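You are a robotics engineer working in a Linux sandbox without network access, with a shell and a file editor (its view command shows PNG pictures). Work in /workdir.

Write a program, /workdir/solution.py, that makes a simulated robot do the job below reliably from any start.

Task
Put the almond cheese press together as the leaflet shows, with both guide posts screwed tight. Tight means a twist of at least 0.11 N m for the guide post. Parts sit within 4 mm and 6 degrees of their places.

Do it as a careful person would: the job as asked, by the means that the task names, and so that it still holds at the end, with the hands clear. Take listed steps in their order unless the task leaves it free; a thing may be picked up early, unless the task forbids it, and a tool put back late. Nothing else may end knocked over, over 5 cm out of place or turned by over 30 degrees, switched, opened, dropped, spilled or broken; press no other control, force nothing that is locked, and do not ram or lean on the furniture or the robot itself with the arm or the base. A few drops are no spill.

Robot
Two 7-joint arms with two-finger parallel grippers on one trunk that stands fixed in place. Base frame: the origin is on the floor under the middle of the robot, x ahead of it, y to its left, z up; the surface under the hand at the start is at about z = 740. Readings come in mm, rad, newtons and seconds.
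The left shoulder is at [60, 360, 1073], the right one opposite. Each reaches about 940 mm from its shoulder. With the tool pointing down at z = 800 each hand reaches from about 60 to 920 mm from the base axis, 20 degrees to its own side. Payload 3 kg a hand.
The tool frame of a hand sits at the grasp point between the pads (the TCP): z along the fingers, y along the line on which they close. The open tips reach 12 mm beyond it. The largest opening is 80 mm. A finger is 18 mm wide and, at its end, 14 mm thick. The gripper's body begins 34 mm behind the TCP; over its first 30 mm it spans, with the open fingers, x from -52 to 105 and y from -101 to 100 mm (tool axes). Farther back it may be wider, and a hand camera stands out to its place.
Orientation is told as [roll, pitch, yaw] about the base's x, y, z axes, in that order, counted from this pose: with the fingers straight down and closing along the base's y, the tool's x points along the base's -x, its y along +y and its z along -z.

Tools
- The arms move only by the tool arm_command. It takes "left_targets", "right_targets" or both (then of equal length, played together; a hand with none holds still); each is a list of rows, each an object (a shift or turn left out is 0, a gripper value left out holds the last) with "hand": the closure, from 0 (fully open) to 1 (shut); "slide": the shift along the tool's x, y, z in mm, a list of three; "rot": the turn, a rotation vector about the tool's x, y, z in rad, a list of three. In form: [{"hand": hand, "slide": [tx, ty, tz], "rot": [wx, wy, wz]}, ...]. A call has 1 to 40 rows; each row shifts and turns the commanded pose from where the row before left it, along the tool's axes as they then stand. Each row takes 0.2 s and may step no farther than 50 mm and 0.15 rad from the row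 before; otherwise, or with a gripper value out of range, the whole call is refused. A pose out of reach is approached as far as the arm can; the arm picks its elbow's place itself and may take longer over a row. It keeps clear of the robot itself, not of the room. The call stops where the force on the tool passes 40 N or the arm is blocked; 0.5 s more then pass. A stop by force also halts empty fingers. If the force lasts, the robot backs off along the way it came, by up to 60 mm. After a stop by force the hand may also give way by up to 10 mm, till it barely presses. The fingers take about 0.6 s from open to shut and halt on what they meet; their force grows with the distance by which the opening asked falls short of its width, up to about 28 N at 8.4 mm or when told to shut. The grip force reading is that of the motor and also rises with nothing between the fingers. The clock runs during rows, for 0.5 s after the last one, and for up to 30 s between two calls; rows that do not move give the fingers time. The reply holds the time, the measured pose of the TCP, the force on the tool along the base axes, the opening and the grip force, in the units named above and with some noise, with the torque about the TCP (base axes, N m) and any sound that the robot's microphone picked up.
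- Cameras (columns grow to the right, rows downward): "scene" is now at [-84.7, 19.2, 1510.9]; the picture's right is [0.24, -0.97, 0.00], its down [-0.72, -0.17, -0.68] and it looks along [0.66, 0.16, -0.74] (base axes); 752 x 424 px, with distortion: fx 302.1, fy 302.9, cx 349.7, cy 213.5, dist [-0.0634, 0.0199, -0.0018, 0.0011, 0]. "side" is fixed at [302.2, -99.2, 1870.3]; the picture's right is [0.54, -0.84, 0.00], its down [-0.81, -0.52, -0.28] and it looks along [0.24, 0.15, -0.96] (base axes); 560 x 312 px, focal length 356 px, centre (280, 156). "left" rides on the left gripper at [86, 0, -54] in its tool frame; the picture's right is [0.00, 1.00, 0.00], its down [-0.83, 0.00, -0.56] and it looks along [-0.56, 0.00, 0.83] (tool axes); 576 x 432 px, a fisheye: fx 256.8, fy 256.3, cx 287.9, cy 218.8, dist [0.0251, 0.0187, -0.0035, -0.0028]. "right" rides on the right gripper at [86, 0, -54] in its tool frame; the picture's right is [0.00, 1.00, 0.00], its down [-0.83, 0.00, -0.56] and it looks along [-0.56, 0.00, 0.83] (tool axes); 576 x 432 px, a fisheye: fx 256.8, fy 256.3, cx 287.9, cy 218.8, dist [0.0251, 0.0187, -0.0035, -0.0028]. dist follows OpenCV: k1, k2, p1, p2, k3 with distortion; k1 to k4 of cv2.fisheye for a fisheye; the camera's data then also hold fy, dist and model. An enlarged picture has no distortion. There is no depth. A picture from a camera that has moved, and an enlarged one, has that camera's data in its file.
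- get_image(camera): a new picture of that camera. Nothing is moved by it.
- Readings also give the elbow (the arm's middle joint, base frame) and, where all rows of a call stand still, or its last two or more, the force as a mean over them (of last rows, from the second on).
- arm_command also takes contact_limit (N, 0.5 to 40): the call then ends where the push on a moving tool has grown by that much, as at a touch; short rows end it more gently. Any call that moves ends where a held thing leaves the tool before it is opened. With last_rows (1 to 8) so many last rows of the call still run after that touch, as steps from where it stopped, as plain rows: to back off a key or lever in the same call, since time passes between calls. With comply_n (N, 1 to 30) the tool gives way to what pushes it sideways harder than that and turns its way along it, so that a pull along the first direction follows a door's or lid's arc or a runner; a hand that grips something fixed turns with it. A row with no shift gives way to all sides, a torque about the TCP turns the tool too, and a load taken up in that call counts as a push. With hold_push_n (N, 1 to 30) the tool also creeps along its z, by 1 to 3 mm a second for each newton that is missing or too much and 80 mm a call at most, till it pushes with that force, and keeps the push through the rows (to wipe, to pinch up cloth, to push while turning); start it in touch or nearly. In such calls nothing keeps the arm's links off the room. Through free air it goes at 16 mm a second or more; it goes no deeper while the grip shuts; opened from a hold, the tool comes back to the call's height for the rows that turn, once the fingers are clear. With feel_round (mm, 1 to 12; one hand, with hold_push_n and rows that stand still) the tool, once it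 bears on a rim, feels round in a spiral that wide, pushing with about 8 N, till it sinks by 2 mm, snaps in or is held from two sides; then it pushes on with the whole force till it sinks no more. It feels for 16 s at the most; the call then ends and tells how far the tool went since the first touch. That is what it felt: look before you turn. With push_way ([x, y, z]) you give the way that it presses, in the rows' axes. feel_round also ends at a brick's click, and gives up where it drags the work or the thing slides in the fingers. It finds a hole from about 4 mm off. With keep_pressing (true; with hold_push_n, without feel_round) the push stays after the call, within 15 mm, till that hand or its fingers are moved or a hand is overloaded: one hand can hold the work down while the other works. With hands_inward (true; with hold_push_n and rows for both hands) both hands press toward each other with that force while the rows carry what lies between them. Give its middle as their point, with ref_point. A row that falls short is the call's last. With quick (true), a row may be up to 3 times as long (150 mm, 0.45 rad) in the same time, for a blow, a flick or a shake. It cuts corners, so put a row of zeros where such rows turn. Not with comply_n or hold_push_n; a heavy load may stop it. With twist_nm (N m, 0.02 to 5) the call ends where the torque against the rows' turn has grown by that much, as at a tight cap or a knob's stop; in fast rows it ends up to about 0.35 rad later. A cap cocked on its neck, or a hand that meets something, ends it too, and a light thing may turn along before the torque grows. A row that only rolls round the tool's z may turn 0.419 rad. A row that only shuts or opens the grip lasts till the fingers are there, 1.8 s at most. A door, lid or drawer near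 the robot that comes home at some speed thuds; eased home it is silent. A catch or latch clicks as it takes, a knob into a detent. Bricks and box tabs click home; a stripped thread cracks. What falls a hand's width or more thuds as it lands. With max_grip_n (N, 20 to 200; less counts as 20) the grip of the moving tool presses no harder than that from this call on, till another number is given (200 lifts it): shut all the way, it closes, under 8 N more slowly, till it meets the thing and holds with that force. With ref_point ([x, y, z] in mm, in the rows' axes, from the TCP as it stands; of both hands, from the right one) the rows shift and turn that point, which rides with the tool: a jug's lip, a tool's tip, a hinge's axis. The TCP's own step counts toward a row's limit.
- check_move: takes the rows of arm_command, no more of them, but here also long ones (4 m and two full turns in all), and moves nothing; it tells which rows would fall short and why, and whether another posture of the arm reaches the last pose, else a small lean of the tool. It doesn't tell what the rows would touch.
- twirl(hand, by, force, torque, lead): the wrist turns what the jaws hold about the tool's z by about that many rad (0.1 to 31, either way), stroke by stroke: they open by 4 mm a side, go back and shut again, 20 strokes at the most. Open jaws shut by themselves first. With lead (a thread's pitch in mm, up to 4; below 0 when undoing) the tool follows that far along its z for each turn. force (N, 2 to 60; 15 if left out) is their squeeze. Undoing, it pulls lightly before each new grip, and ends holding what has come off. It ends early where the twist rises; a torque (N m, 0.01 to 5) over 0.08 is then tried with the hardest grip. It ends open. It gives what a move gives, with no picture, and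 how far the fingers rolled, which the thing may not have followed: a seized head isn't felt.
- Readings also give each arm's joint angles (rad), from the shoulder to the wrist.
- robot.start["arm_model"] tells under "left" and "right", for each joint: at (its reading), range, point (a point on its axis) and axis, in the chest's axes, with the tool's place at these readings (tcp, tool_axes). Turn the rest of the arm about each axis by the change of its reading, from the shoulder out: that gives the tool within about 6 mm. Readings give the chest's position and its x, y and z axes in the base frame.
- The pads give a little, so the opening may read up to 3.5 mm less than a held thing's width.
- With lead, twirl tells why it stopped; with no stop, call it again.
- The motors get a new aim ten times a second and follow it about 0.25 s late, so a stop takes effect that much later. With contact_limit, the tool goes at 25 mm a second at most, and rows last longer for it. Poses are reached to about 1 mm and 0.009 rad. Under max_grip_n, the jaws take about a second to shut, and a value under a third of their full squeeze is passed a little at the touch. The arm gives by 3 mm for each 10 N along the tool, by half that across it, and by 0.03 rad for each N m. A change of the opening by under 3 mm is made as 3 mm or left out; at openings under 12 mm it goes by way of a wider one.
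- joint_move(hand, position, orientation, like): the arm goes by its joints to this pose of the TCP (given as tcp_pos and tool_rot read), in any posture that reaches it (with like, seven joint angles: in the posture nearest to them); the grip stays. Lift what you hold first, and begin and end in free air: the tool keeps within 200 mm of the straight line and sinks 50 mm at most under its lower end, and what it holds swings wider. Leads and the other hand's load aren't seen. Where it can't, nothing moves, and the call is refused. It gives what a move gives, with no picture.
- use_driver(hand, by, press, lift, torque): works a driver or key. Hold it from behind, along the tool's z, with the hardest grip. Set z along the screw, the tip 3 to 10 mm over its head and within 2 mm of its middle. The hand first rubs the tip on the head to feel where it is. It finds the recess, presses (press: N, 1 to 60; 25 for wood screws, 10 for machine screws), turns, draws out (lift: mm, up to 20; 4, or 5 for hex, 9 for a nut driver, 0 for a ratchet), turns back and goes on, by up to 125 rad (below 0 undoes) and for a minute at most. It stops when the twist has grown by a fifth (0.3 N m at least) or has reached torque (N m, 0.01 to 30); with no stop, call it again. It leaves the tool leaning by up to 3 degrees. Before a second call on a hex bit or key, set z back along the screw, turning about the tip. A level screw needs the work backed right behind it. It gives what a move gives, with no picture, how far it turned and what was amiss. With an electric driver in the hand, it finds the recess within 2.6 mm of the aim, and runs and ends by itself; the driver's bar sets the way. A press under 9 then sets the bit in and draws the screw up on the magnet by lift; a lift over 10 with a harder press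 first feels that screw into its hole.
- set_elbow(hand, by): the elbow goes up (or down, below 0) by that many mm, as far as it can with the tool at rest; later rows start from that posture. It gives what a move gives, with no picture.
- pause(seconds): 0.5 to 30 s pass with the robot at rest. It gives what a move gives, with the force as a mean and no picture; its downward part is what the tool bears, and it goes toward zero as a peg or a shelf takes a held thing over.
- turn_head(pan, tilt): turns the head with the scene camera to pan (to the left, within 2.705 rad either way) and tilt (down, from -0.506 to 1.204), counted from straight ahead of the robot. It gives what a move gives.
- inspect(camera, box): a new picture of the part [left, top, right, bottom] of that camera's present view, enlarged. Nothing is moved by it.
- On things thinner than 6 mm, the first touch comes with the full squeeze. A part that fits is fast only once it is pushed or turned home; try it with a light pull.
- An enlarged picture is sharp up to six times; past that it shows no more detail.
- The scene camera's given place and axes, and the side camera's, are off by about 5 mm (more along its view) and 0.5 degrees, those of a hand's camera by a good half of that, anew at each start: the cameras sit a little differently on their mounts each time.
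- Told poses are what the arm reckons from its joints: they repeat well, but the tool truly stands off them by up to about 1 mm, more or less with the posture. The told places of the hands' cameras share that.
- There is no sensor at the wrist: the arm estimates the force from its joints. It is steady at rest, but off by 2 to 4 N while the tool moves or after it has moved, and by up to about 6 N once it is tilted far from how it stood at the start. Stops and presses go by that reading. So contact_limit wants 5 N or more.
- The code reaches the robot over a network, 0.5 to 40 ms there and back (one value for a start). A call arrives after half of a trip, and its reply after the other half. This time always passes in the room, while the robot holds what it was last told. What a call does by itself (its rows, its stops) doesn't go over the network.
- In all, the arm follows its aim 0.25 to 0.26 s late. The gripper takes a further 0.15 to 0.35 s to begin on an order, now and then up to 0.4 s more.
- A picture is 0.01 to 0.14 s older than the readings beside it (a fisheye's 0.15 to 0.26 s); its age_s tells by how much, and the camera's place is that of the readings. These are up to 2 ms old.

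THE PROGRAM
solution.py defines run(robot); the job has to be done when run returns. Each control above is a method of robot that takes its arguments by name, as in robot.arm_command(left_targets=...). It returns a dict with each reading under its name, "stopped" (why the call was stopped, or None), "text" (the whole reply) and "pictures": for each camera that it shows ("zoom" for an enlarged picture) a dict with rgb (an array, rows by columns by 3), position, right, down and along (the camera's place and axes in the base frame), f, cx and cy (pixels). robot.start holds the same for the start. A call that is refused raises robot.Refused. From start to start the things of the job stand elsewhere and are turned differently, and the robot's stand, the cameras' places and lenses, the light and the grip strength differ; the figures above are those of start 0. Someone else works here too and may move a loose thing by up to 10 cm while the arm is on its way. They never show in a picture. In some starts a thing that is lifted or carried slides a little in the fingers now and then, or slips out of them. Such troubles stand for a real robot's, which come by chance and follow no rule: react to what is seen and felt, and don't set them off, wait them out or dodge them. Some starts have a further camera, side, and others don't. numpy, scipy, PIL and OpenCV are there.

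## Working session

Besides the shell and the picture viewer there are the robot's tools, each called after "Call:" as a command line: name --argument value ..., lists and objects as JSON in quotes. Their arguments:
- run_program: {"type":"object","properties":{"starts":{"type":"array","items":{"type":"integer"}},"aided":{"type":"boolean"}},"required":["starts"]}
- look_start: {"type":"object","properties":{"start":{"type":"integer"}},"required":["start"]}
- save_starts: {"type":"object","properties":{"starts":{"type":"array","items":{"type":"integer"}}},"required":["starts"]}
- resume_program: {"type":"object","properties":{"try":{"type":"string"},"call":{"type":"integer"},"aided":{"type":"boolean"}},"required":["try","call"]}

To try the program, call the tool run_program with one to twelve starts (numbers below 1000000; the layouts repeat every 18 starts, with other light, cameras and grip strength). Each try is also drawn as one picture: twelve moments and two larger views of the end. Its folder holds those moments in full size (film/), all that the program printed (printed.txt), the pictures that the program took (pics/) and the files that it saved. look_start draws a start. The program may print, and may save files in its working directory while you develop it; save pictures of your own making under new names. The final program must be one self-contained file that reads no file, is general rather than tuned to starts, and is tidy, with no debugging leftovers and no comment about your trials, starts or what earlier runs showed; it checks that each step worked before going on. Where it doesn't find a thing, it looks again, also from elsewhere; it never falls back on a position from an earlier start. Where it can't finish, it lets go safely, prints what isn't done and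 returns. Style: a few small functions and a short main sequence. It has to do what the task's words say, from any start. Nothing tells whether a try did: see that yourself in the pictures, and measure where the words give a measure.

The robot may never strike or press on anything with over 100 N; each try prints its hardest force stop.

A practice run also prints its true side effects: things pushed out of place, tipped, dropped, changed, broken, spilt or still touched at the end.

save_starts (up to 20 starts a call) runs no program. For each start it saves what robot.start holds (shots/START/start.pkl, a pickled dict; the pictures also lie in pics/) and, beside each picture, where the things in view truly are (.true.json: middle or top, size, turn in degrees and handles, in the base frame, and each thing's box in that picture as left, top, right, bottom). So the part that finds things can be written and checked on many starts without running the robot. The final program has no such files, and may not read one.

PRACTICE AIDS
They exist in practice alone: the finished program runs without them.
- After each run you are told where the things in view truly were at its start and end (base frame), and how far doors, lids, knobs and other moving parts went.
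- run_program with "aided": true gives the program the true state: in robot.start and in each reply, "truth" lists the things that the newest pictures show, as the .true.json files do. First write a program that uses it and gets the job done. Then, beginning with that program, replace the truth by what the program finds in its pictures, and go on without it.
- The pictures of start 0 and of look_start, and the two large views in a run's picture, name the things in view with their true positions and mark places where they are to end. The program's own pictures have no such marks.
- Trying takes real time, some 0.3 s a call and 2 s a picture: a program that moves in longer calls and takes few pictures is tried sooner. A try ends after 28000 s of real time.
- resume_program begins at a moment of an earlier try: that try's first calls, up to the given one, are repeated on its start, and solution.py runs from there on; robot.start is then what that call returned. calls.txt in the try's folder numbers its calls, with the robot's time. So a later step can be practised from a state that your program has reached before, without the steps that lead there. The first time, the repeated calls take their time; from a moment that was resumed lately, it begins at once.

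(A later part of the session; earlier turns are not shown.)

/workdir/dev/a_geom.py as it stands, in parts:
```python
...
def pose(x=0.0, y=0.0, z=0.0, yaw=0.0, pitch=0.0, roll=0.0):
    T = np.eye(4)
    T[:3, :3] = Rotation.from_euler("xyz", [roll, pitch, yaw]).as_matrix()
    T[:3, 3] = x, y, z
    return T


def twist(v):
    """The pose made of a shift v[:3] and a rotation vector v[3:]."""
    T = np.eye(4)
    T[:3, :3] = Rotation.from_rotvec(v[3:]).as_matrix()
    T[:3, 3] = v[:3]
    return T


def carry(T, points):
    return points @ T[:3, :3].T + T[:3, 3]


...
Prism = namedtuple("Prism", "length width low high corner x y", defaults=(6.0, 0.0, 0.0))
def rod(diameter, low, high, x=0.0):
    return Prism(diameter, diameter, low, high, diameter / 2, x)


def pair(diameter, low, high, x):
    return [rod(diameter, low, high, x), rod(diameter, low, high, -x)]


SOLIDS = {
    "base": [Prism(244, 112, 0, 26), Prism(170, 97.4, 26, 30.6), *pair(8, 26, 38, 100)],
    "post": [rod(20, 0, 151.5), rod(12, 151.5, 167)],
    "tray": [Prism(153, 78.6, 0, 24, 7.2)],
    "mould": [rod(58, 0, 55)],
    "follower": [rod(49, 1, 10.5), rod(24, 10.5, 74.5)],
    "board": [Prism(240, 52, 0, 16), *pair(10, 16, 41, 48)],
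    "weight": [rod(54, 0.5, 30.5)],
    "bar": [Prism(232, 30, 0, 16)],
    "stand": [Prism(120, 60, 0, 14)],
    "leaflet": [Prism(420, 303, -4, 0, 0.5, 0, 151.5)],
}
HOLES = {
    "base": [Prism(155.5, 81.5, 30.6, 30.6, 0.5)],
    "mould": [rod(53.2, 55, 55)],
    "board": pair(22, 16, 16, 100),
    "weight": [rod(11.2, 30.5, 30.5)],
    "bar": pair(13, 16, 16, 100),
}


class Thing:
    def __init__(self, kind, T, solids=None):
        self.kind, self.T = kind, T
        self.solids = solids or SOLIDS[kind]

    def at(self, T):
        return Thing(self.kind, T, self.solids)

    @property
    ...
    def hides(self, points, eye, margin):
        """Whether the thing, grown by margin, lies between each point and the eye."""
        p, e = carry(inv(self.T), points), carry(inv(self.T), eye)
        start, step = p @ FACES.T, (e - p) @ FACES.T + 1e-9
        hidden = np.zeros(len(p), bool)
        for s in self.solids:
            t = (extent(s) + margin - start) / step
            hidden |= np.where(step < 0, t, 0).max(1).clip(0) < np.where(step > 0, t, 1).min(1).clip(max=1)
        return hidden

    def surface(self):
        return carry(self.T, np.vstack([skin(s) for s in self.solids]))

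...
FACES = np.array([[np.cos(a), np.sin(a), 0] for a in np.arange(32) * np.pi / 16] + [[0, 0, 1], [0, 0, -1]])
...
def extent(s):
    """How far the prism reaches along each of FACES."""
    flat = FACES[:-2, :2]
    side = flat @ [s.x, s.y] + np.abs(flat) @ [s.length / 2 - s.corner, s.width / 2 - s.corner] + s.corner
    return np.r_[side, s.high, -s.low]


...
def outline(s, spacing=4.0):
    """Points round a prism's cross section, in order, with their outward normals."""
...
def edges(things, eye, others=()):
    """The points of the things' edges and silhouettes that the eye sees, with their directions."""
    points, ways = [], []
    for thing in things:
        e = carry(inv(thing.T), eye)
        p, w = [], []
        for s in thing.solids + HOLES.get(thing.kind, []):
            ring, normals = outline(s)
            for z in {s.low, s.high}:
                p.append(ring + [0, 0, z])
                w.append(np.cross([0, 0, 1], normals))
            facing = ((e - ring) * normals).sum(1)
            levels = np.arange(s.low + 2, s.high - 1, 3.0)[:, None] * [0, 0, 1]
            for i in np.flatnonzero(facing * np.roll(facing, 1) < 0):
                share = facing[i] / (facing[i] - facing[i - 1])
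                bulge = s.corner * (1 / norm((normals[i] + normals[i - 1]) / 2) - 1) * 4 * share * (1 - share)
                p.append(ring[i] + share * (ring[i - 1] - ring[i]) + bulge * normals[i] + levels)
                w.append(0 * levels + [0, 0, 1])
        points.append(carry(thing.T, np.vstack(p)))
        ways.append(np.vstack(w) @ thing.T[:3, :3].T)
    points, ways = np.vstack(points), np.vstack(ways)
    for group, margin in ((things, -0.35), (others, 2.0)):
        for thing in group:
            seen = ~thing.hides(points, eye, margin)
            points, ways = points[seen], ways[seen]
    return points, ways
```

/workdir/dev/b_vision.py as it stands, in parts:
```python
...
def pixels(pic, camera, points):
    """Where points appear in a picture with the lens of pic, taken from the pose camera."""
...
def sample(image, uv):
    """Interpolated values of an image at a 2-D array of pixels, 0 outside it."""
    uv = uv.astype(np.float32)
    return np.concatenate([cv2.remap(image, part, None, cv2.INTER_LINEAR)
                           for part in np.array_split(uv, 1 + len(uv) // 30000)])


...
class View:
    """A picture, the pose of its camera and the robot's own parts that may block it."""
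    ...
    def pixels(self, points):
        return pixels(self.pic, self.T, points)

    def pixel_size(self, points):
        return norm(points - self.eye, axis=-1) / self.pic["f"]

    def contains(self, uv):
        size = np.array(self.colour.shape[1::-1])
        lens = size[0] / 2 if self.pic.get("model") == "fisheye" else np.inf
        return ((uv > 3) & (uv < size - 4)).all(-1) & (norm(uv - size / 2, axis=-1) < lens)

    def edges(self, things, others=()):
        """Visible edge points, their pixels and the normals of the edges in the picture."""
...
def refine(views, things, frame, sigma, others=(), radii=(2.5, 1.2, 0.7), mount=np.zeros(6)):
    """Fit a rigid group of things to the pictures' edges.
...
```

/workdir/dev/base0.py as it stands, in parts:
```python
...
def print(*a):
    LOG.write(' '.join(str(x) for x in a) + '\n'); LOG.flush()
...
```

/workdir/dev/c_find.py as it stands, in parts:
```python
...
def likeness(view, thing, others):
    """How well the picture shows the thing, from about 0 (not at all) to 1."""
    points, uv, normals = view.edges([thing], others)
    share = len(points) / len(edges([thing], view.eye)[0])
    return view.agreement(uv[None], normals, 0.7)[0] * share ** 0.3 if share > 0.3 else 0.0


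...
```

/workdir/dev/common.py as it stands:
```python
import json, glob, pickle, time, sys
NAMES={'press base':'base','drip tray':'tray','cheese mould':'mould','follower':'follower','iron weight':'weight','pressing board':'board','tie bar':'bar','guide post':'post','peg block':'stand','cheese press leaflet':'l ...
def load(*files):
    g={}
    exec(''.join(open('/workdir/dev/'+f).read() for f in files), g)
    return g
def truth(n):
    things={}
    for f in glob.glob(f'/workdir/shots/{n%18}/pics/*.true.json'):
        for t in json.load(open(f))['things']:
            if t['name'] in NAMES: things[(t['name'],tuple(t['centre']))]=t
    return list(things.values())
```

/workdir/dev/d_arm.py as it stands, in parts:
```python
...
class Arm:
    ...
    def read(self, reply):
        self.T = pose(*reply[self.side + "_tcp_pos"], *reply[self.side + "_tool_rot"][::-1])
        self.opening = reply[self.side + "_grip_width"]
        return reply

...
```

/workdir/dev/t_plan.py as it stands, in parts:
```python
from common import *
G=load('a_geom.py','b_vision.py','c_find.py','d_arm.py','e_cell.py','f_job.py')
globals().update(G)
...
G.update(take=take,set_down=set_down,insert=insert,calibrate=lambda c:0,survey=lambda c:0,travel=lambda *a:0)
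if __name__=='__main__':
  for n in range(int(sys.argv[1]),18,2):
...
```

View /workdir/pics/m.png

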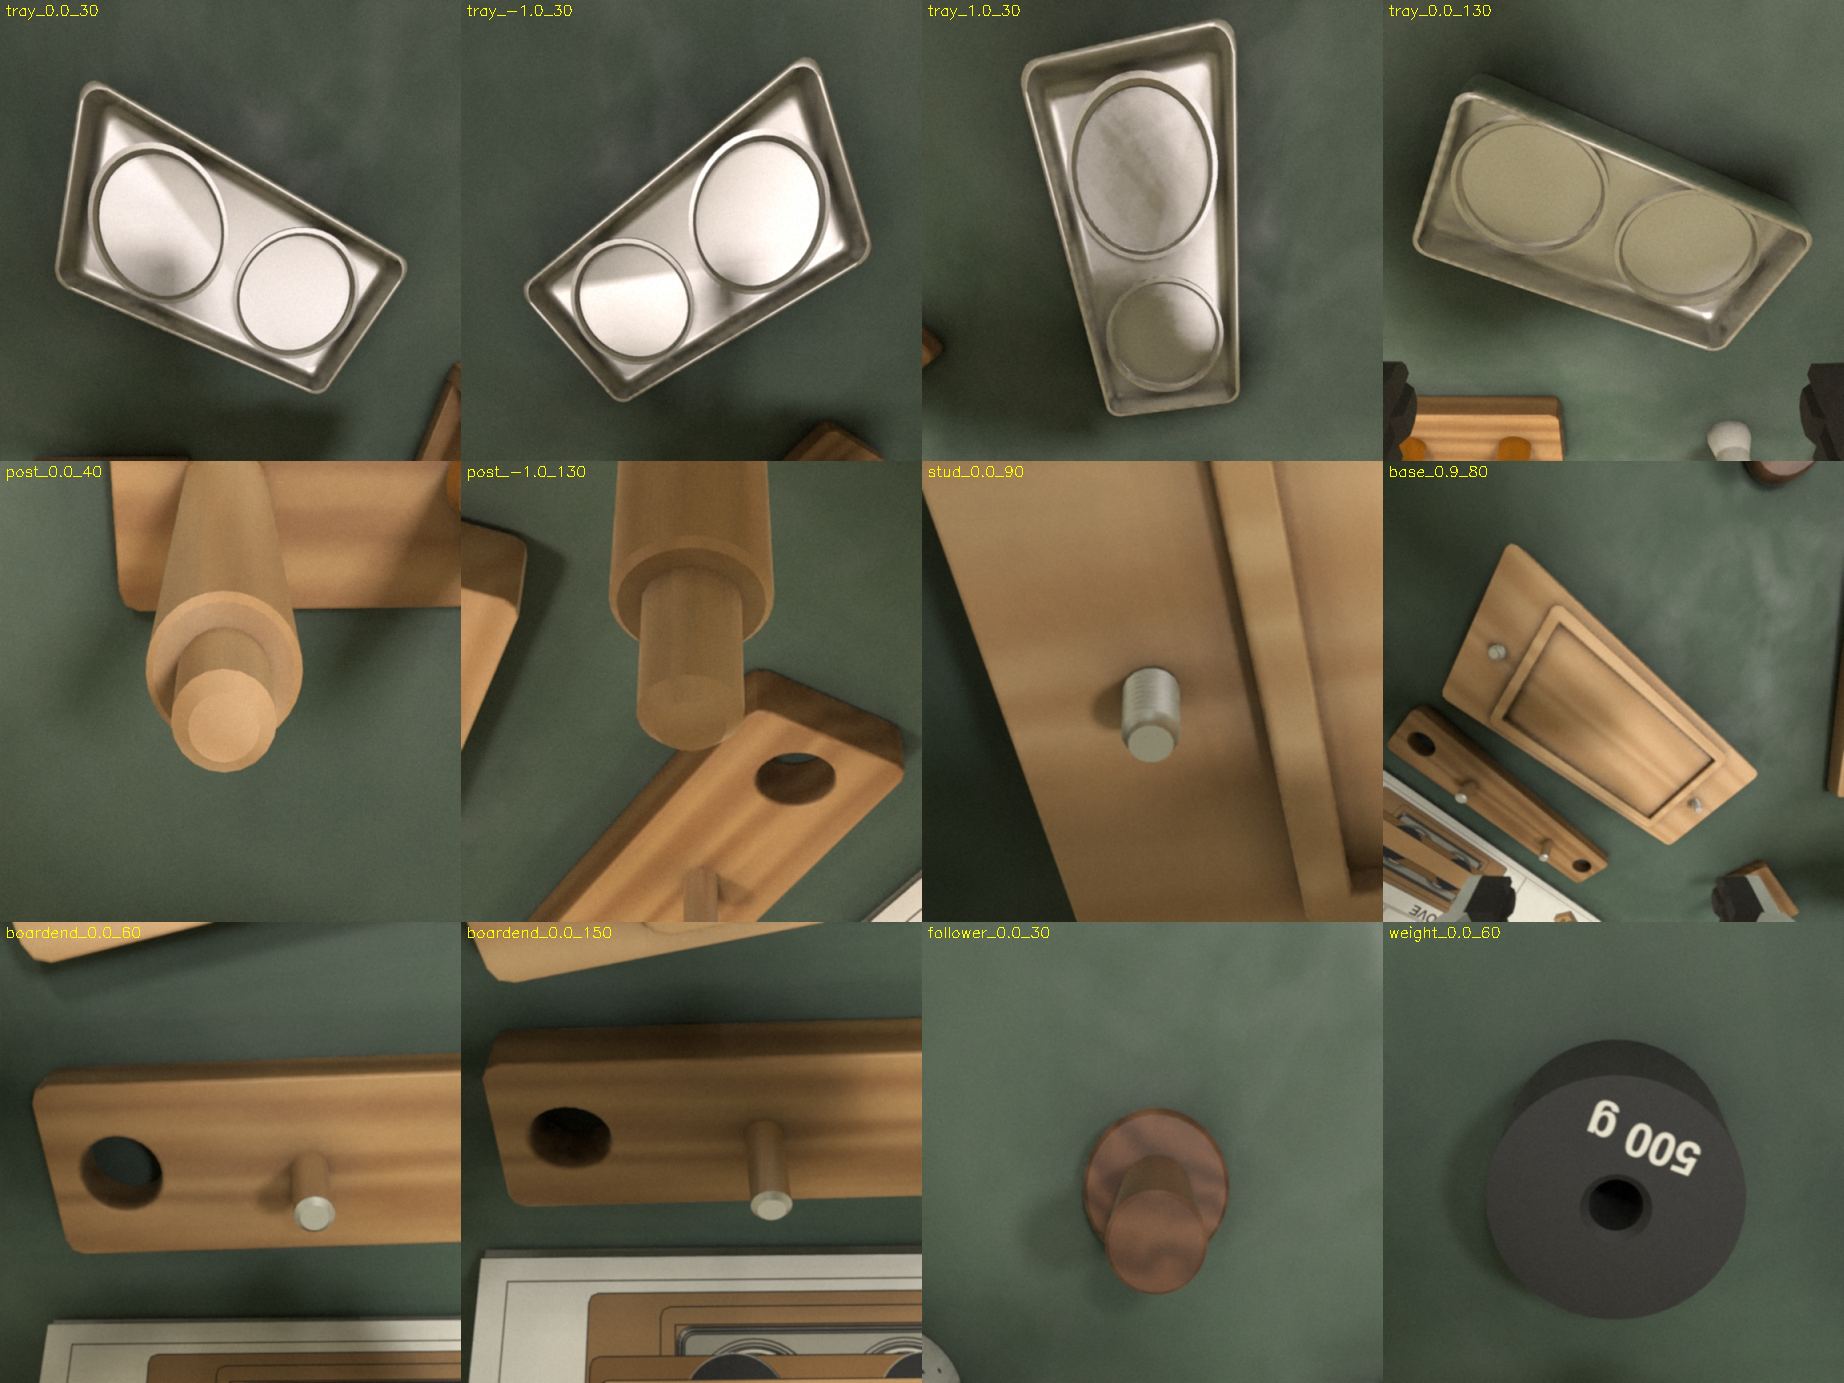

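```bash
cd /workdir/dev; python3 - <<'E'
import re
s=open('a_geom.py').read()
a=s.index('SOLIDS = {'); b=s.index('class Thing:')
s=s[:a]+'''SOLIDS = {
    "base": [Prism(244, 112, 0, 26), Prism(170, 97.4, 26, 30.6), *pair(8, 26, 38, 100)],
    "post": [rod(20, 0, 151), rod(12, 152, 167), rod(8.4, 160, 169)],
    "tray": [Prism(153, 78.6, 0, 24, 7.2)],
    "mould": [rod(58, 0, 55)],
    "follower": [rod(49, 1, 10.5), rod(24, 10.5, 74.5)],
    "board": [Prism(240, 52, 0, 16), *pair(10, 16, 41, 48)],
    "weight": [rod(54, 0.5, 30.5)],
    "bar": [Prism(232, 30, 0, 16)],
    "stand": [Prism(120, 60, 0, 14)],
    "leaflet": [Prism(420, 303, -4, 0, 0.5, 0, 151.5)],
}
HOLES = {
    "base": [Prism(155.5, 81.5, 26, 30.6, 0.5)],
    "tray": [Prism(147.6, 73.2, 4, 24, 4.5), *pair(60.5, 7, 7, 36), *pair(67, 7, 7, 36)],
    "mould": [rod(53.2, 4, 55)],
    "board": pair(22, 0, 16, 100),
    "weight": [rod(11.2, 0.5, 30.5)],
    "bar": pair(13, 0, 16, 100),
}


'''+s[b:]
s=s.replace('''        self.solids = solids or SOLIDS[kind]
''','''        self.solids, self.holes = solids or SOLIDS[kind], HOLES.get(kind, [])
''')
a=s.index('        hidden = np.zeros(len(p), bool)'); b=s.index('    def surface(self):')
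s=s[:a]+'''
        def within(bounds):
            t = (bounds - start) / step
            return np.where(step < 0, t, 0).max(1).clip(0), np.where(step > 0, t, 1).min(1).clip(max=1)

        voids = [within(extent(s) + 0.4 + abs(margin * FACES[:, 2])) for s in self.holes if s.low < s.high]
        hidden = np.zeros(len(p), bool)
        for enter, leave in (within(extent(s) + margin) for s in self.solids):
            hidden |= (enter < leave) & ~np.any([(a <= enter) & (b >= leave) for a, b in voids], axis=0)
        return hidden

'''+s[b:]
a=s.index('        for s in thing.solids + HOLES.get'); b=s.index('            facing = ')
s=s[:a]+'''        for s in thing.solids + thing.holes:
            ring, normals = outline(s)
            for z in {s.low, s.high}:
                p.append(ring + [0, 0, z])
                w.append(np.cross([0, 0, 1], normals))
        for s in thing.solids:
            ring, normals = outline(s)
'''+s[b:]
open('a_geom.py','w').write(s)
E
sed -n 1,60p bundle.py; python3 -c "
import pickle; d=pickle.load(open('bundle.pkl','rb')); print(d)"; grep corr ../runs/008_start0/log.txt ../runs/010_start0/log.txt
```

```text
import pickle, numpy as np, cv2, sys
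from scipy.spatial.transform import Rotation as Rot
from scipy.optimize import least_squares
sys.path.insert(0,'dev')
from ortho import sheet
d=pickle.load(open('runs/005_start0/shots.pkl','rb'))
def outline(L,W,rc,nl=20,nw=8,nc=8):
    a,b=L/2-rc,W/2-rc; P=[];N=[]
    for k,(sx,sy) in enumerate([(1,1),(-1,1),(-1,-1),(1,-1)]):
        t=(k+(np.arange(nc)+.5)/nc)*np.pi/2; n=np.c_[np.cos(t),np.sin(t)]
        P.append([sx*a,sy*b]+rc*n);N.append(n)
    if nl:
        s=((np.arange(nl)+.5)/nl*2-1)*a; u=((np.arange(nw)+.5)/nw*2-1)*b
        for g in (1,-1):
            P.append(np.c_[s,0*s+g*W/2]);N.append(np.tile([0,g],(nl,1)))
            P.append(np.c_[0*u+g*L/2,u]);N.append(np.tile([g,0],(nw,1)))
    return np.vstack(P),np.vstack(N)
# edge spec: (x,y,z,L,W,rc,mode) mode: top / foot(visible if facing) / back (visible if facing away) 
def C(x,z,D,m='top'): return (x,0,z,D,D,D/2,m,0)
def Rr(z,L,W,rc,m='top'): return (0,0,z,L,W,rc,m,1)
D=dict(bL=244,bW=112,bH=24,brc=6,rL=170,rW=96,rH=30,rrc=6,iL=156,iW=82,sx=100,sD=7,sH=39,sD0=9,
 oL=240,oW=52,oH=18,orc=5,ohD=22.5,ohx=100,px=48,pD=7,pH=42,
 tL=232,tW=30,tH=16,trc=5,thD=13.5,thx=100,
 mD=58,mH=55,mDi=53,mD0=58,wD=54,wH=31,whD=14,wD0=54,fD=49,fH=9,fsD=22,fsH=75,fD0=49,
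 yL=153,yW=79,yH=24,yrc=8,cx=35,cD=66,cH=5,yL0=153,yW0=79,
 gD=20,gH=152,gtD=12,gtH=167,gtD2=8,gtH2=169)
def model(k,v):
    g=type('o',(),v)
    if k=='base': return [Rr(g.bH,g.bL,g.bW,g.brc),Rr(0,g.bL,g.bW,g.brc,'foot'),Rr(g.rH,g.rL,g.rW,g.rrc),Rr(g.rH,g.iL,g.iW,0.5),C(g.sx,g.sH,g.sD),C(-g.sx,g.sH,g.sD),C(g.sx,g.bH,g.sD0,'foot'),C(-g.sx,g.bH,g.sD0,'foot')]
    if k=='board': return [Rr(g.oH,g.oL,g.oW,g.orc),Rr(0,g.oL,g.oW,g.orc,'foot'),C(g.ohx,g.oH,g.ohD),C(-g.ohx,g.oH,g.ohD),C(g.px,g.pH,g.pD),C(-g.px,g.pH,g.pD)]
    if k=='bar': return [Rr(g.tH,g.tL,g.tW,g.trc),Rr(0,g.tL,g.tW,g.trc,'foot'),C(g.thx,g.tH,g.thD),C(-g.thx,g.tH,g.thD)]
    if k=='mould': return [C(0,g.mH,g.mD),C(0,g.mH,g.mDi),C(0,0,g.mD0,'foot')]
    if k=='weight': return [C(0,g.wH,g.wD),C(0,g.wH,g.whD),C(0,0,g.wD0,'foot')]
    if k=='follower': return [C(0,g.fH,g.fD),C(0,g.fsH,g.fsD)]
    if k=='tray': return [Rr(g.yH,g.yL,g.yW,g.yrc),C(g.cx,g.cH,g.cD),C(-g.cx,g.cH,g.cD)]
    if k=='post': return [C(0,14+g.gH,g.gD),C(0,14+g.gtH,g.gtD,'back'),C(0,14+g.gtH2,g.gtD2)]
poses=dict(base=[638,63,-77],board=[771,67,-88],bar=[454,147,-109],mould=[604,-254,0],weight=[752,-123,0],follower=[527,-140,0],tray=[465,455,-114],post=[626,333,0])
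alias=dict(stud='base',boardend='board')
views=[(n,alias.get(n.split('_')[0],n.split('_')[0])) for n in d if '_' in n and not n.startswith('posts')]
cal=dict(left=np.zeros(6),right=np.zeros(6))
def cam(n,cal):
    p=d[n]['pic'];A=np.array([p['right'],p['down'],p['along']]).T;c=cal[d[n]['side']]
    A=Rot.from_matrix(A).as_matrix()
    return p['position']+A@c[:3],A@Rot.from_rotvec(c[3:]/100).as_matrix()
def pts(k,v,pose):
    P=[];N=[];M=[];I=[]
    for i,(x,y,z,L,W,rc,m,r) in enumerate(model(k,v)):
        p,n=outline(L,W,rc,*((30,12,3) if r else (0,0,12)))
        P.append(np.c_[p+[x,y],np.full(len(p),z)]);N.append(np.c_[n,np.zeros(len(p))]);M+=[m]*len(p);I+=[i]*len(p)
    R=Rot.from_euler('z',pose[2],degrees=True).as_matrix()
    return np.vstack(P)@R.T+[pose[0],pose[1],740],np.vstack(N)@R.T,np.array(M),np.array(I)
def proj(n,cal,P):
    o,A=cam(n,cal);q=(P-o)@A;p=d[n]['pic']
    return q[:,:2]/q[:,2:]*p['f']+[p['cx'],p['cy']],q[:,2]/p['f']
F={n:cv2.GaussianBlur(np.log(d[n]['pic']['rgb'].astype(np.float32)+20),(0,0),1.0) for n,_ in views}
def corr(n,k,rad):
    P,N,M,I=pts(k,D,poses[k]);o,_=cam(n,cal);face=((o-P)*N).sum(1)/np.linalg.norm(o-P,axis=1)
    u,mm=proj(n,cal,P);t=proj(n,cal,P+np.cross([0,0,.1],N))[0]-u;nn=np.c_[t[:,1],-t[:,0]];nn/=np.linalg.norm(nn,axis=1)[:,None]
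    ok=((M=='top')|((M=='foot')&(face>0.15))|((M=='back')&(face<-.05)))&(u>5).all(1)&(u<570).all(1)
    s=np.linspace(-1,1,41);S=(rad/mm)[:,None]*s
({'left': array([ 1.31356369,  2.56957513, -3.53343822, -0.14541808, -0.302715  ,
       -0.14392776]), 'right': array([-0.44889768, -0.76246784, -5.0408276 ,  0.42680472,  0.13510219,
       -0.02185737])}, {'base': array([639.20346545,  63.17066425, -77.3680924 ]), 'board': array([772.21037903,  67.3152385 , -87.90227204]), 'bar': array([ 454.7923172 ,  147.12815709, -109.40195593]), 'mould': array([ 605.42583004, -253.901544  ,   -1.24416179]), 'weight': array([ 753.08082502, -122.48692102,    3.19224961]), 'follower': array([ 527.53569329, -139.37793374,   -4.52196003]), 'tray': array([ 465.45907927,  455.05153951, -114.5262422 ]), 'post': array([627.48095605, 332.8708487 ,   2.43062381])}, {'bL': np.float64(244.16778143456725), 'bW': np.float64(112.3491654122722), 'bH': np.float64(24.790617447795224), 'brc': np.float64(6.008722560115112), 'rL': np.float64(169.85510575593784), 'rW': np.float64(97.34597788020318), 'rH': np.float64(29.29749352917895), 'rrc': np.float64(5.661663221386819), 'iL': np.float64(155.52921058756172), 'iW': np.float64(81.6773005161581), 'sx': np.float64(100.03407740665214), 'sD': np.float64(6.02844974885651), 'sH': np.float64(37.88345085042289), 'sD0': np.float64(7.57922473250785), 'oL': np.float64(239.73374464019795), 'oW': np.float64(52.03934296782804), 'oH': np.float64(14.636651231585347), 'orc': np.float64(5.824137506200005), 'ohD': np.float64(22.025177838550594), 'ohx': np.float64(99.88000582464807), 'px': np.float64(47.935742581225725), 'pD': np.float64(10.236499558232815), 'pH': np.float64(39.58292460008689), 'tL': np.float64(232.26989647708555), 'tW': np.float64(30.195002174238365), 'tH': np.float64(14.712287890334254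), 'trc': np.float64(6.122154315065096), 'thD': np.float64(12.938526783886955), 'thx': np.float64(99.8437907903778), 'mD': np.float64(58.09958209130517), 'mH': np.float64(53.989214206713065), 'mDi': np.float64(53.20250933873584), 'mD0': np.float64(57.91803286369973), 'wD': np.float64(54.04694922572891), 'wH': np.float64(29.216328553205443), 'whD': np.float64(11.224428950802308), 'wD0': np.float64(53.79920309086493), 'fD': np.float64(48.76514160639233), 'fH': np.float64(9.475952011311717), 'fsD': np.float64(23.895934427253955), 'fsH': np.float64(73.0679179357459), 'fD0': np.float64(49.00000000000001), 'yL': np.float64(152.7918832551577), 'yW': np.float64(78.3274995747923), 'yH': np.float64(25.889917281370096), 'yrc': np.float64(7.121193942192074), 'cx': np.float64(36.0241304173796), 'cD': np.float64(63.60238272424489), 'cH': np.float64(6.48852444352441), 'yL0': np.float64(153.0), 'yW0': np.float64(79.0), 'gD': np.float64(20.02512208817746), 'gH': np.float64(153.53562371361576), 'gtD': np.float64(12.152743425803488), 'gtH': np.float64(169.35231746269304), 'gtD2': np.float64(12.067811987383998), 'gtH2': np.float64(169.42561375593937)})
../runs/008_start0/log.txt:corr ['[1.22 -1.18 1.21 | -0.0048 -0.0021 -0.0033]', '[-0.18 -0.84 -4.20 | 0.0057 0.0007 0.0012]', '[1.87 -0.70 -0.64 | -0.0085 0.0015 0.0017]']
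../runs/010_start0/log.txt:corr ['[1.04 -0.10 -1.23 | -0.0056 -0.0020 -0.0034]', '[-0.43 -0.08 -5.79 | 0.0051 0.0016 0.0021]', '[1.44 -0.55 -3.55 | -0.0068 0.0017 0.0009]']
```

```bash
cd /workdir/dev; cat > t_model.py <<'E'
from common import *
G=load('a_geom.py','b_vision.py','c_find.py','d_arm.py'); globals().update(G)
d=pickle.load(open('../runs/005_start0/shots.pkl','rb'))
cal,poses,_=pickle.load(open('bundle.pkl','rb'))
alias=dict(stud='base',boardend='board')
def views(kind):
    out=[]
    for n in d:
        if '_' in n and not n.startswith('posts') and alias.get(n.split('_')[0],n.split('_')[0])==kind:
            c=cal[d[n]['side']]
            out.append((n,View(d[n]['pic'],twist(np.r_[c[:3],c[3:]/100]))))
    return out
if __name__=='__main__':
    ims=[]
    for kind in sys.argv[1:]:
        p=poses[kind]; t=Thing(kind,pose(p[0],p[1],740+14*(kind=='post'),np.radians(p[2])))
        vs=views(kind)
        move,_,q=refine([v for _,v in vs],[t],t.T,[3,3,3,0,0,0.02],[],(4,2.5,1.2,0.7))
        t.T=move@t.T; print(kind,t.T[:3,3],q,[round(likeness(v,t,[]),2) for _,v in vs])
        for n,v in vs[:4]:
            im=cv2.resize(v.pic['rgb'],None,fx=1.4,fy=1.4,interpolation=cv2.INTER_CUBIC)
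            for u in v.edges([t])[1]: cv2.circle(im,tuple(int(x) for x in ((u+0.5)*1.4-0.5)*8),10,(255,0,255),-1,cv2.LINE_AA,3)
            ims.append(im)
    while len(ims)%2: ims.append(ims[0]*0)
    cv2.imwrite('../pics/m.png',np.vstack([np.hstack(ims[i:i+2]) for i in range(0,len(ims),2)])[...,::-1])
E
python3 t_model.py tray
```

```text
tray [465.4261392  455.02639991 741.9407246 ] 0.4670937682003494 [np.float64(0.68), np.float64(0.66), np.float64(0.53), np.float64(0.46)]
```

View /workdir/pics/m.png

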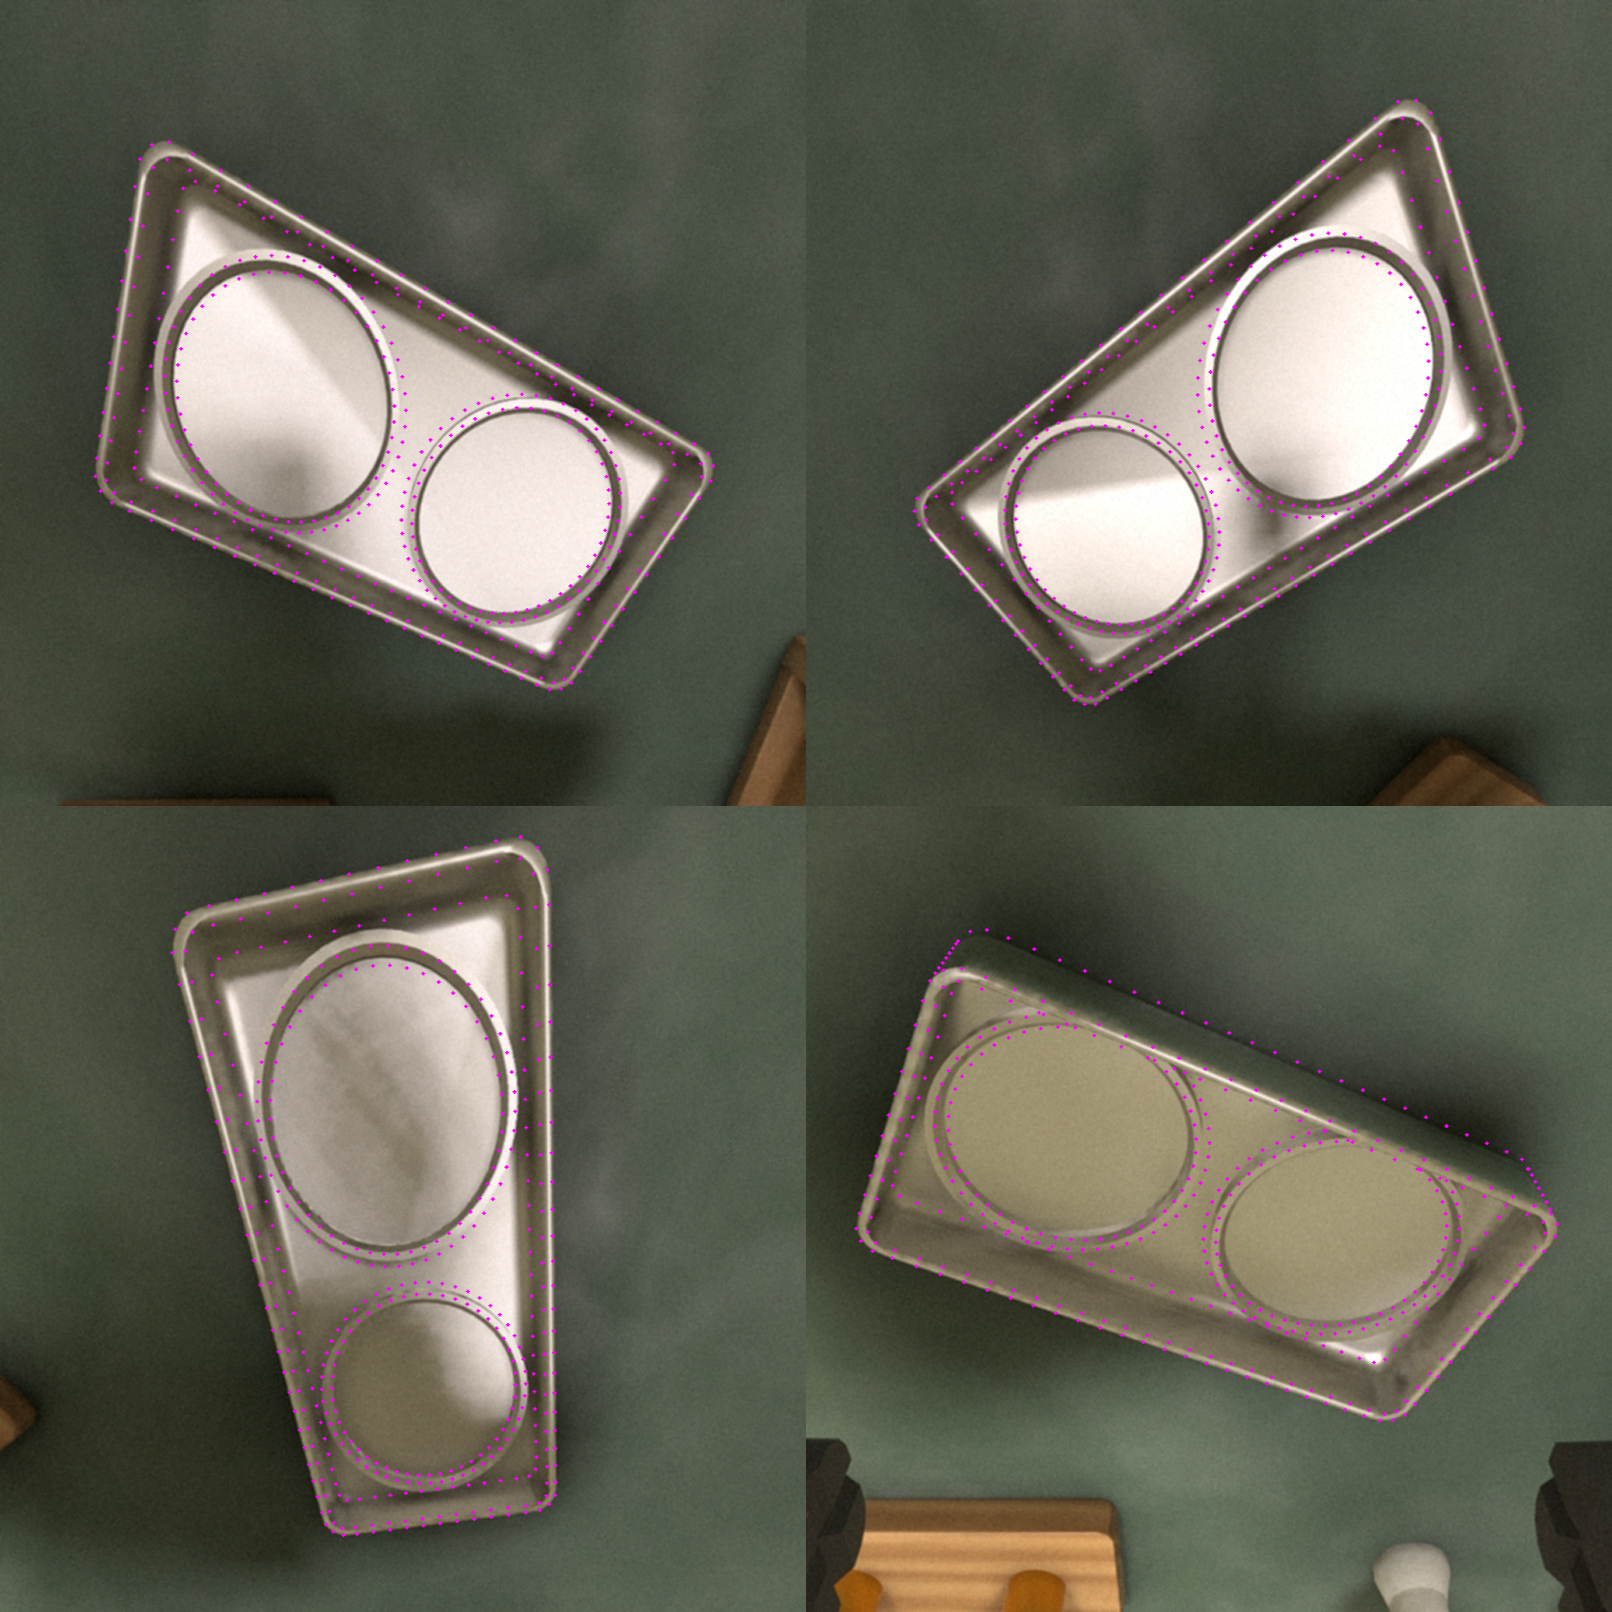

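```bash
cd /workdir/dev; cat > t_dims.py <<'E'
from t_model import *
from scipy.optimize import least_squares
# rings given as (x, z, L, W, corner, polarity) ; polarity: +1 brighter outside, -1 brighter inside, 0 any
def fit(kind, rings, D, names=None):
    vs=[v for n,v in views(kind) if not names or n in names]; p=poses[kind]
    keys=list(D); x=np.r_[[D[k] for k in keys],p[0],p[1],np.radians(p[2])]
    shape=[len(outline(Prism(r[2],r[3],0,0,r[4]))[0]) for r in rings(D)]
    def pts(x):
        d=dict(zip(keys,x)); T=pose(x[-3],x[-2],740+14*(kind=='post'),x[-1]); P=[];W=[];S=[]
        for r,r0 in zip(rings(d),rings(D)):
            q,n=outline(Prism(r0[2],r0[3],0,0,r0[4])); half0=np.array(r0[2:4])/2-r0[4]; half=np.array(r[2:4])/2-r[4]
            c=(q-r0[4]*n); c[:,:2]*=np.where(half0>0,half/np.maximum(half0,1e-9),0)
            P.append(c+r[4]*n+[r[0],0,r[1]]); W.append(n); S+= [r[5]]*len(q)
        return carry(T,np.vstack(P)),np.vstack(W)@T[:3,:3].T,np.array(S)
    x0=x.copy()
    for rad in (2,1.5,1.2,1,0.8,0.8):
        P,N,S=pts(x); C=[]
        for v in vs:
            uv=v.pixels(P); t=v.pixels(P+0.1*np.cross([0,0,1],N))-uv; n=t[:,::-1]*[1,-1]; n/=norm(n,axis=1)[:,None]
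            n*=np.sign(((v.pixels(P+0.1*N)-uv)*n).sum(1))[:,None]
            s=np.linspace(-1,1,41); line=uv[:,None]+((rad/v.pixel_size(P))[:,None]*s)[...,None]*n[:,None]
            df=sample(v.colour,line+0.8*n[:,None])-sample(v.colour,line-0.8*n[:,None])
            ch=np.where(S[:,None]==0,norm(df,axis=2),df[...,0]*S[:,None]); k=ch.argmax(1)
            C.append((line[np.arange(len(k)),k],n,(ch.max(1)>0.05)&(k>0)&(k<40)&v.contains(uv)))
        def res(x):
            P=pts(x)[0]
            return np.r_[np.concatenate([(((v.pixels(P)-h)*n).sum(1)*v.pixel_size(P))[ok] for v,(h,n,ok) in zip(vs,C)]),(x-x0)*0.05]
        r=least_squares(res,x,loss='soft_l1',f_scale=0.15); x=r.x
    print(kind,{k:round(v,2) for k,v in zip(keys,x)},x[-3:],'med',np.median(abs(r.fun)))
def C(x,z,D,s=0): return (x,z,D,D,D/2,s)
fit('tray',lambda d:[(0,d['H'],d['L'],d['W'],d['c'],0),C(d['x'],d['z1'],d['D1'],-1),C(-d['x'],d['z1'],d['D1'],-1),C(d['x'],d['z2'],d['D2'],1),C(-d['x'],d['z2'],d['D2'],1)],
  dict(H=26,L=153,W=78.6,c=7,x=37,z1=6,D1=60,z2=8,D2=64),['tray_0.0_30','tray_-1.0_30','tray_1.0_30'])
E
python3 t_dims.py; grep -h -A14 "survey" ../runs/008_start1/log.txt | tail -3; python3 - <<'E'
import json,glob
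for f in glob.glob('/workdir/shots/0/pics/*scene.true.json'):
    for t in json.load(open(f))['things']: print({k:v for k,v in t.items() if k!='box'})
E
```

```text
tray {'H': np.float64(25.64), 'L': np.float64(152.9), 'W': np.float64(78.43), 'c': np.float64(6.99), 'x': np.float64(38.14), 'z1': np.float64(6.51), 'D1': np.float64(59.87), 'z2': np.float64(10.84), 'D2': np.float64(62.95)} [465.49876778 455.10308621  -2.00002487] med 0.09223282635737719
    post(695.6 364.6 753.6 | 1.737 0.000 0.000) TRUE [696.0, 366.0] z[754.0, 923.0] yaw -80.0 tilt 0 err [-0.41 -1.39]
    tray(449.2 377.8 740.4 | 0.002 0.000 0.000) TRUE [449.0, 379.0] z[740.0, 764.0] yaw 0.0 tilt 0 err [ 0.16 -1.23]
    mould(440.6 -96.1 739.7 | 0.000 0.000 0.000) TRUE [438.0, -95.0] z[740.0, 795.0] yaw 32.0 tilt 0 err [ 2.59 -1.13]
{'name': 'press base', 'centre': [638.0, 63.0, 759.0], 'size': [244.0, 112.0, 39.0], 'yaw': -77.0, 'tilt': 0, 'foot_top_z': [740.0, 779.0]}
{'name': 'drip tray', 'centre': [465.0, 455.0, 752.0], 'size': [153.0, 79.0, 24.0], 'yaw': -114.0, 'tilt': 0, 'foot_top_z': [740.0, 764.0]}
{'name': 'cheese mould', 'centre': [604.0, -254.0, 767.0], 'size': [58.0, 58.0, 55.0], 'yaw': -11.0, 'tilt': 0, 'foot_top_z': [740.0, 795.0]}
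{'name': 'follower', 'centre': [527.0, -140.0, 777.0], 'size': [49.0, 49.0, 75.0], 'yaw': 106.0, 'tilt': 0, 'foot_top_z': [740.0, 815.0]}
{'name': 'iron weight', 'centre': [752.0, -123.0, 755.0], 'size': [54.0, 54.0, 31.0], 'yaw': -111.0, 'tilt': 0, 'foot_top_z': [740.0, 771.0]}
{'name': 'cheese mould', 'centre': [738.0, -231.0, 767.0], 'size': [58.0, 58.0, 55.0], 'yaw': 41.0, 'tilt': 0, 'foot_top_z': [740.0, 795.0]}
{'name': 'follower', 'centre': [457.0, -13.0, 777.0], 'size': [49.0, 49.0, 75.0], 'yaw': -167.0, 'tilt': 0, 'foot_top_z': [740.0, 815.0]}
{'name': 'iron weight', 'centre': [863.0, -240.0, 755.0], 'size': [54.0, 54.0, 31.0], 'yaw': 145.0, 'tilt': 0, 'foot_top_z': [740.0, 771.0]}
{'name': 'pressing board', 'centre': [771.0, 67.0, 761.0], 'size': [240.0, 52.0, 42.0], 'yaw': -88.0, 'tilt': 0, 'foot_top_z': [740.0, 782.0]}
{'name': 'tie bar', 'centre': [454.0, 147.0, 748.0], 'size': [232.0, 30.0, 16.0], 'yaw': -109.0, 'tilt': 0, 'foot_top_z': [740.0, 756.0]}
{'name': 'guide post', 'centre': [626.0, 397.0, 838.0], 'size': [20.0, 20.0, 169.0], 'yaw': -89.0, 'tilt': 0, 'foot_top_z': [754.0, 923.0]}
{'name': 'guide post', 'centre': [626.0, 333.0, 838.0], 'size': [20.0, 20.0, 169.0], 'yaw': -89.0, 'tilt': 0, 'foot_top_z': [754.0, 923.0]}
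{'name': 'peg block', 'centre': [626.0, 365.0, 754.0], 'size': [120.0, 60.0, 28.0], 'yaw': -89.0, 'tilt': 0, 'foot_top_z': [740.0, 768.0]}
{'name': 'carrying knob', 'centre': [633.0, 530.0, 792.0], 'size': [28.0, 28.0, 103.0], 'yaw': -90.0, 'tilt': 0, 'foot_top_z': [740.0, 843.0]}
{'name': 'yellow stick lid', 'centre': [593.0, 630.0, 804.0], 'size': [30.0, 54.0, 104.0], 'yaw': 0.0, 'tilt': 0, 'foot_top_z': [752.0, 856.0]}
{'name': 'teal stick lid', 'centre': [551.0, 630.0, 804.0], 'size': [30.0, 54.0, 104.0], 'yaw': 0.0, 'tilt': 0, 'foot_top_z': [752.0, 856.0]}
```

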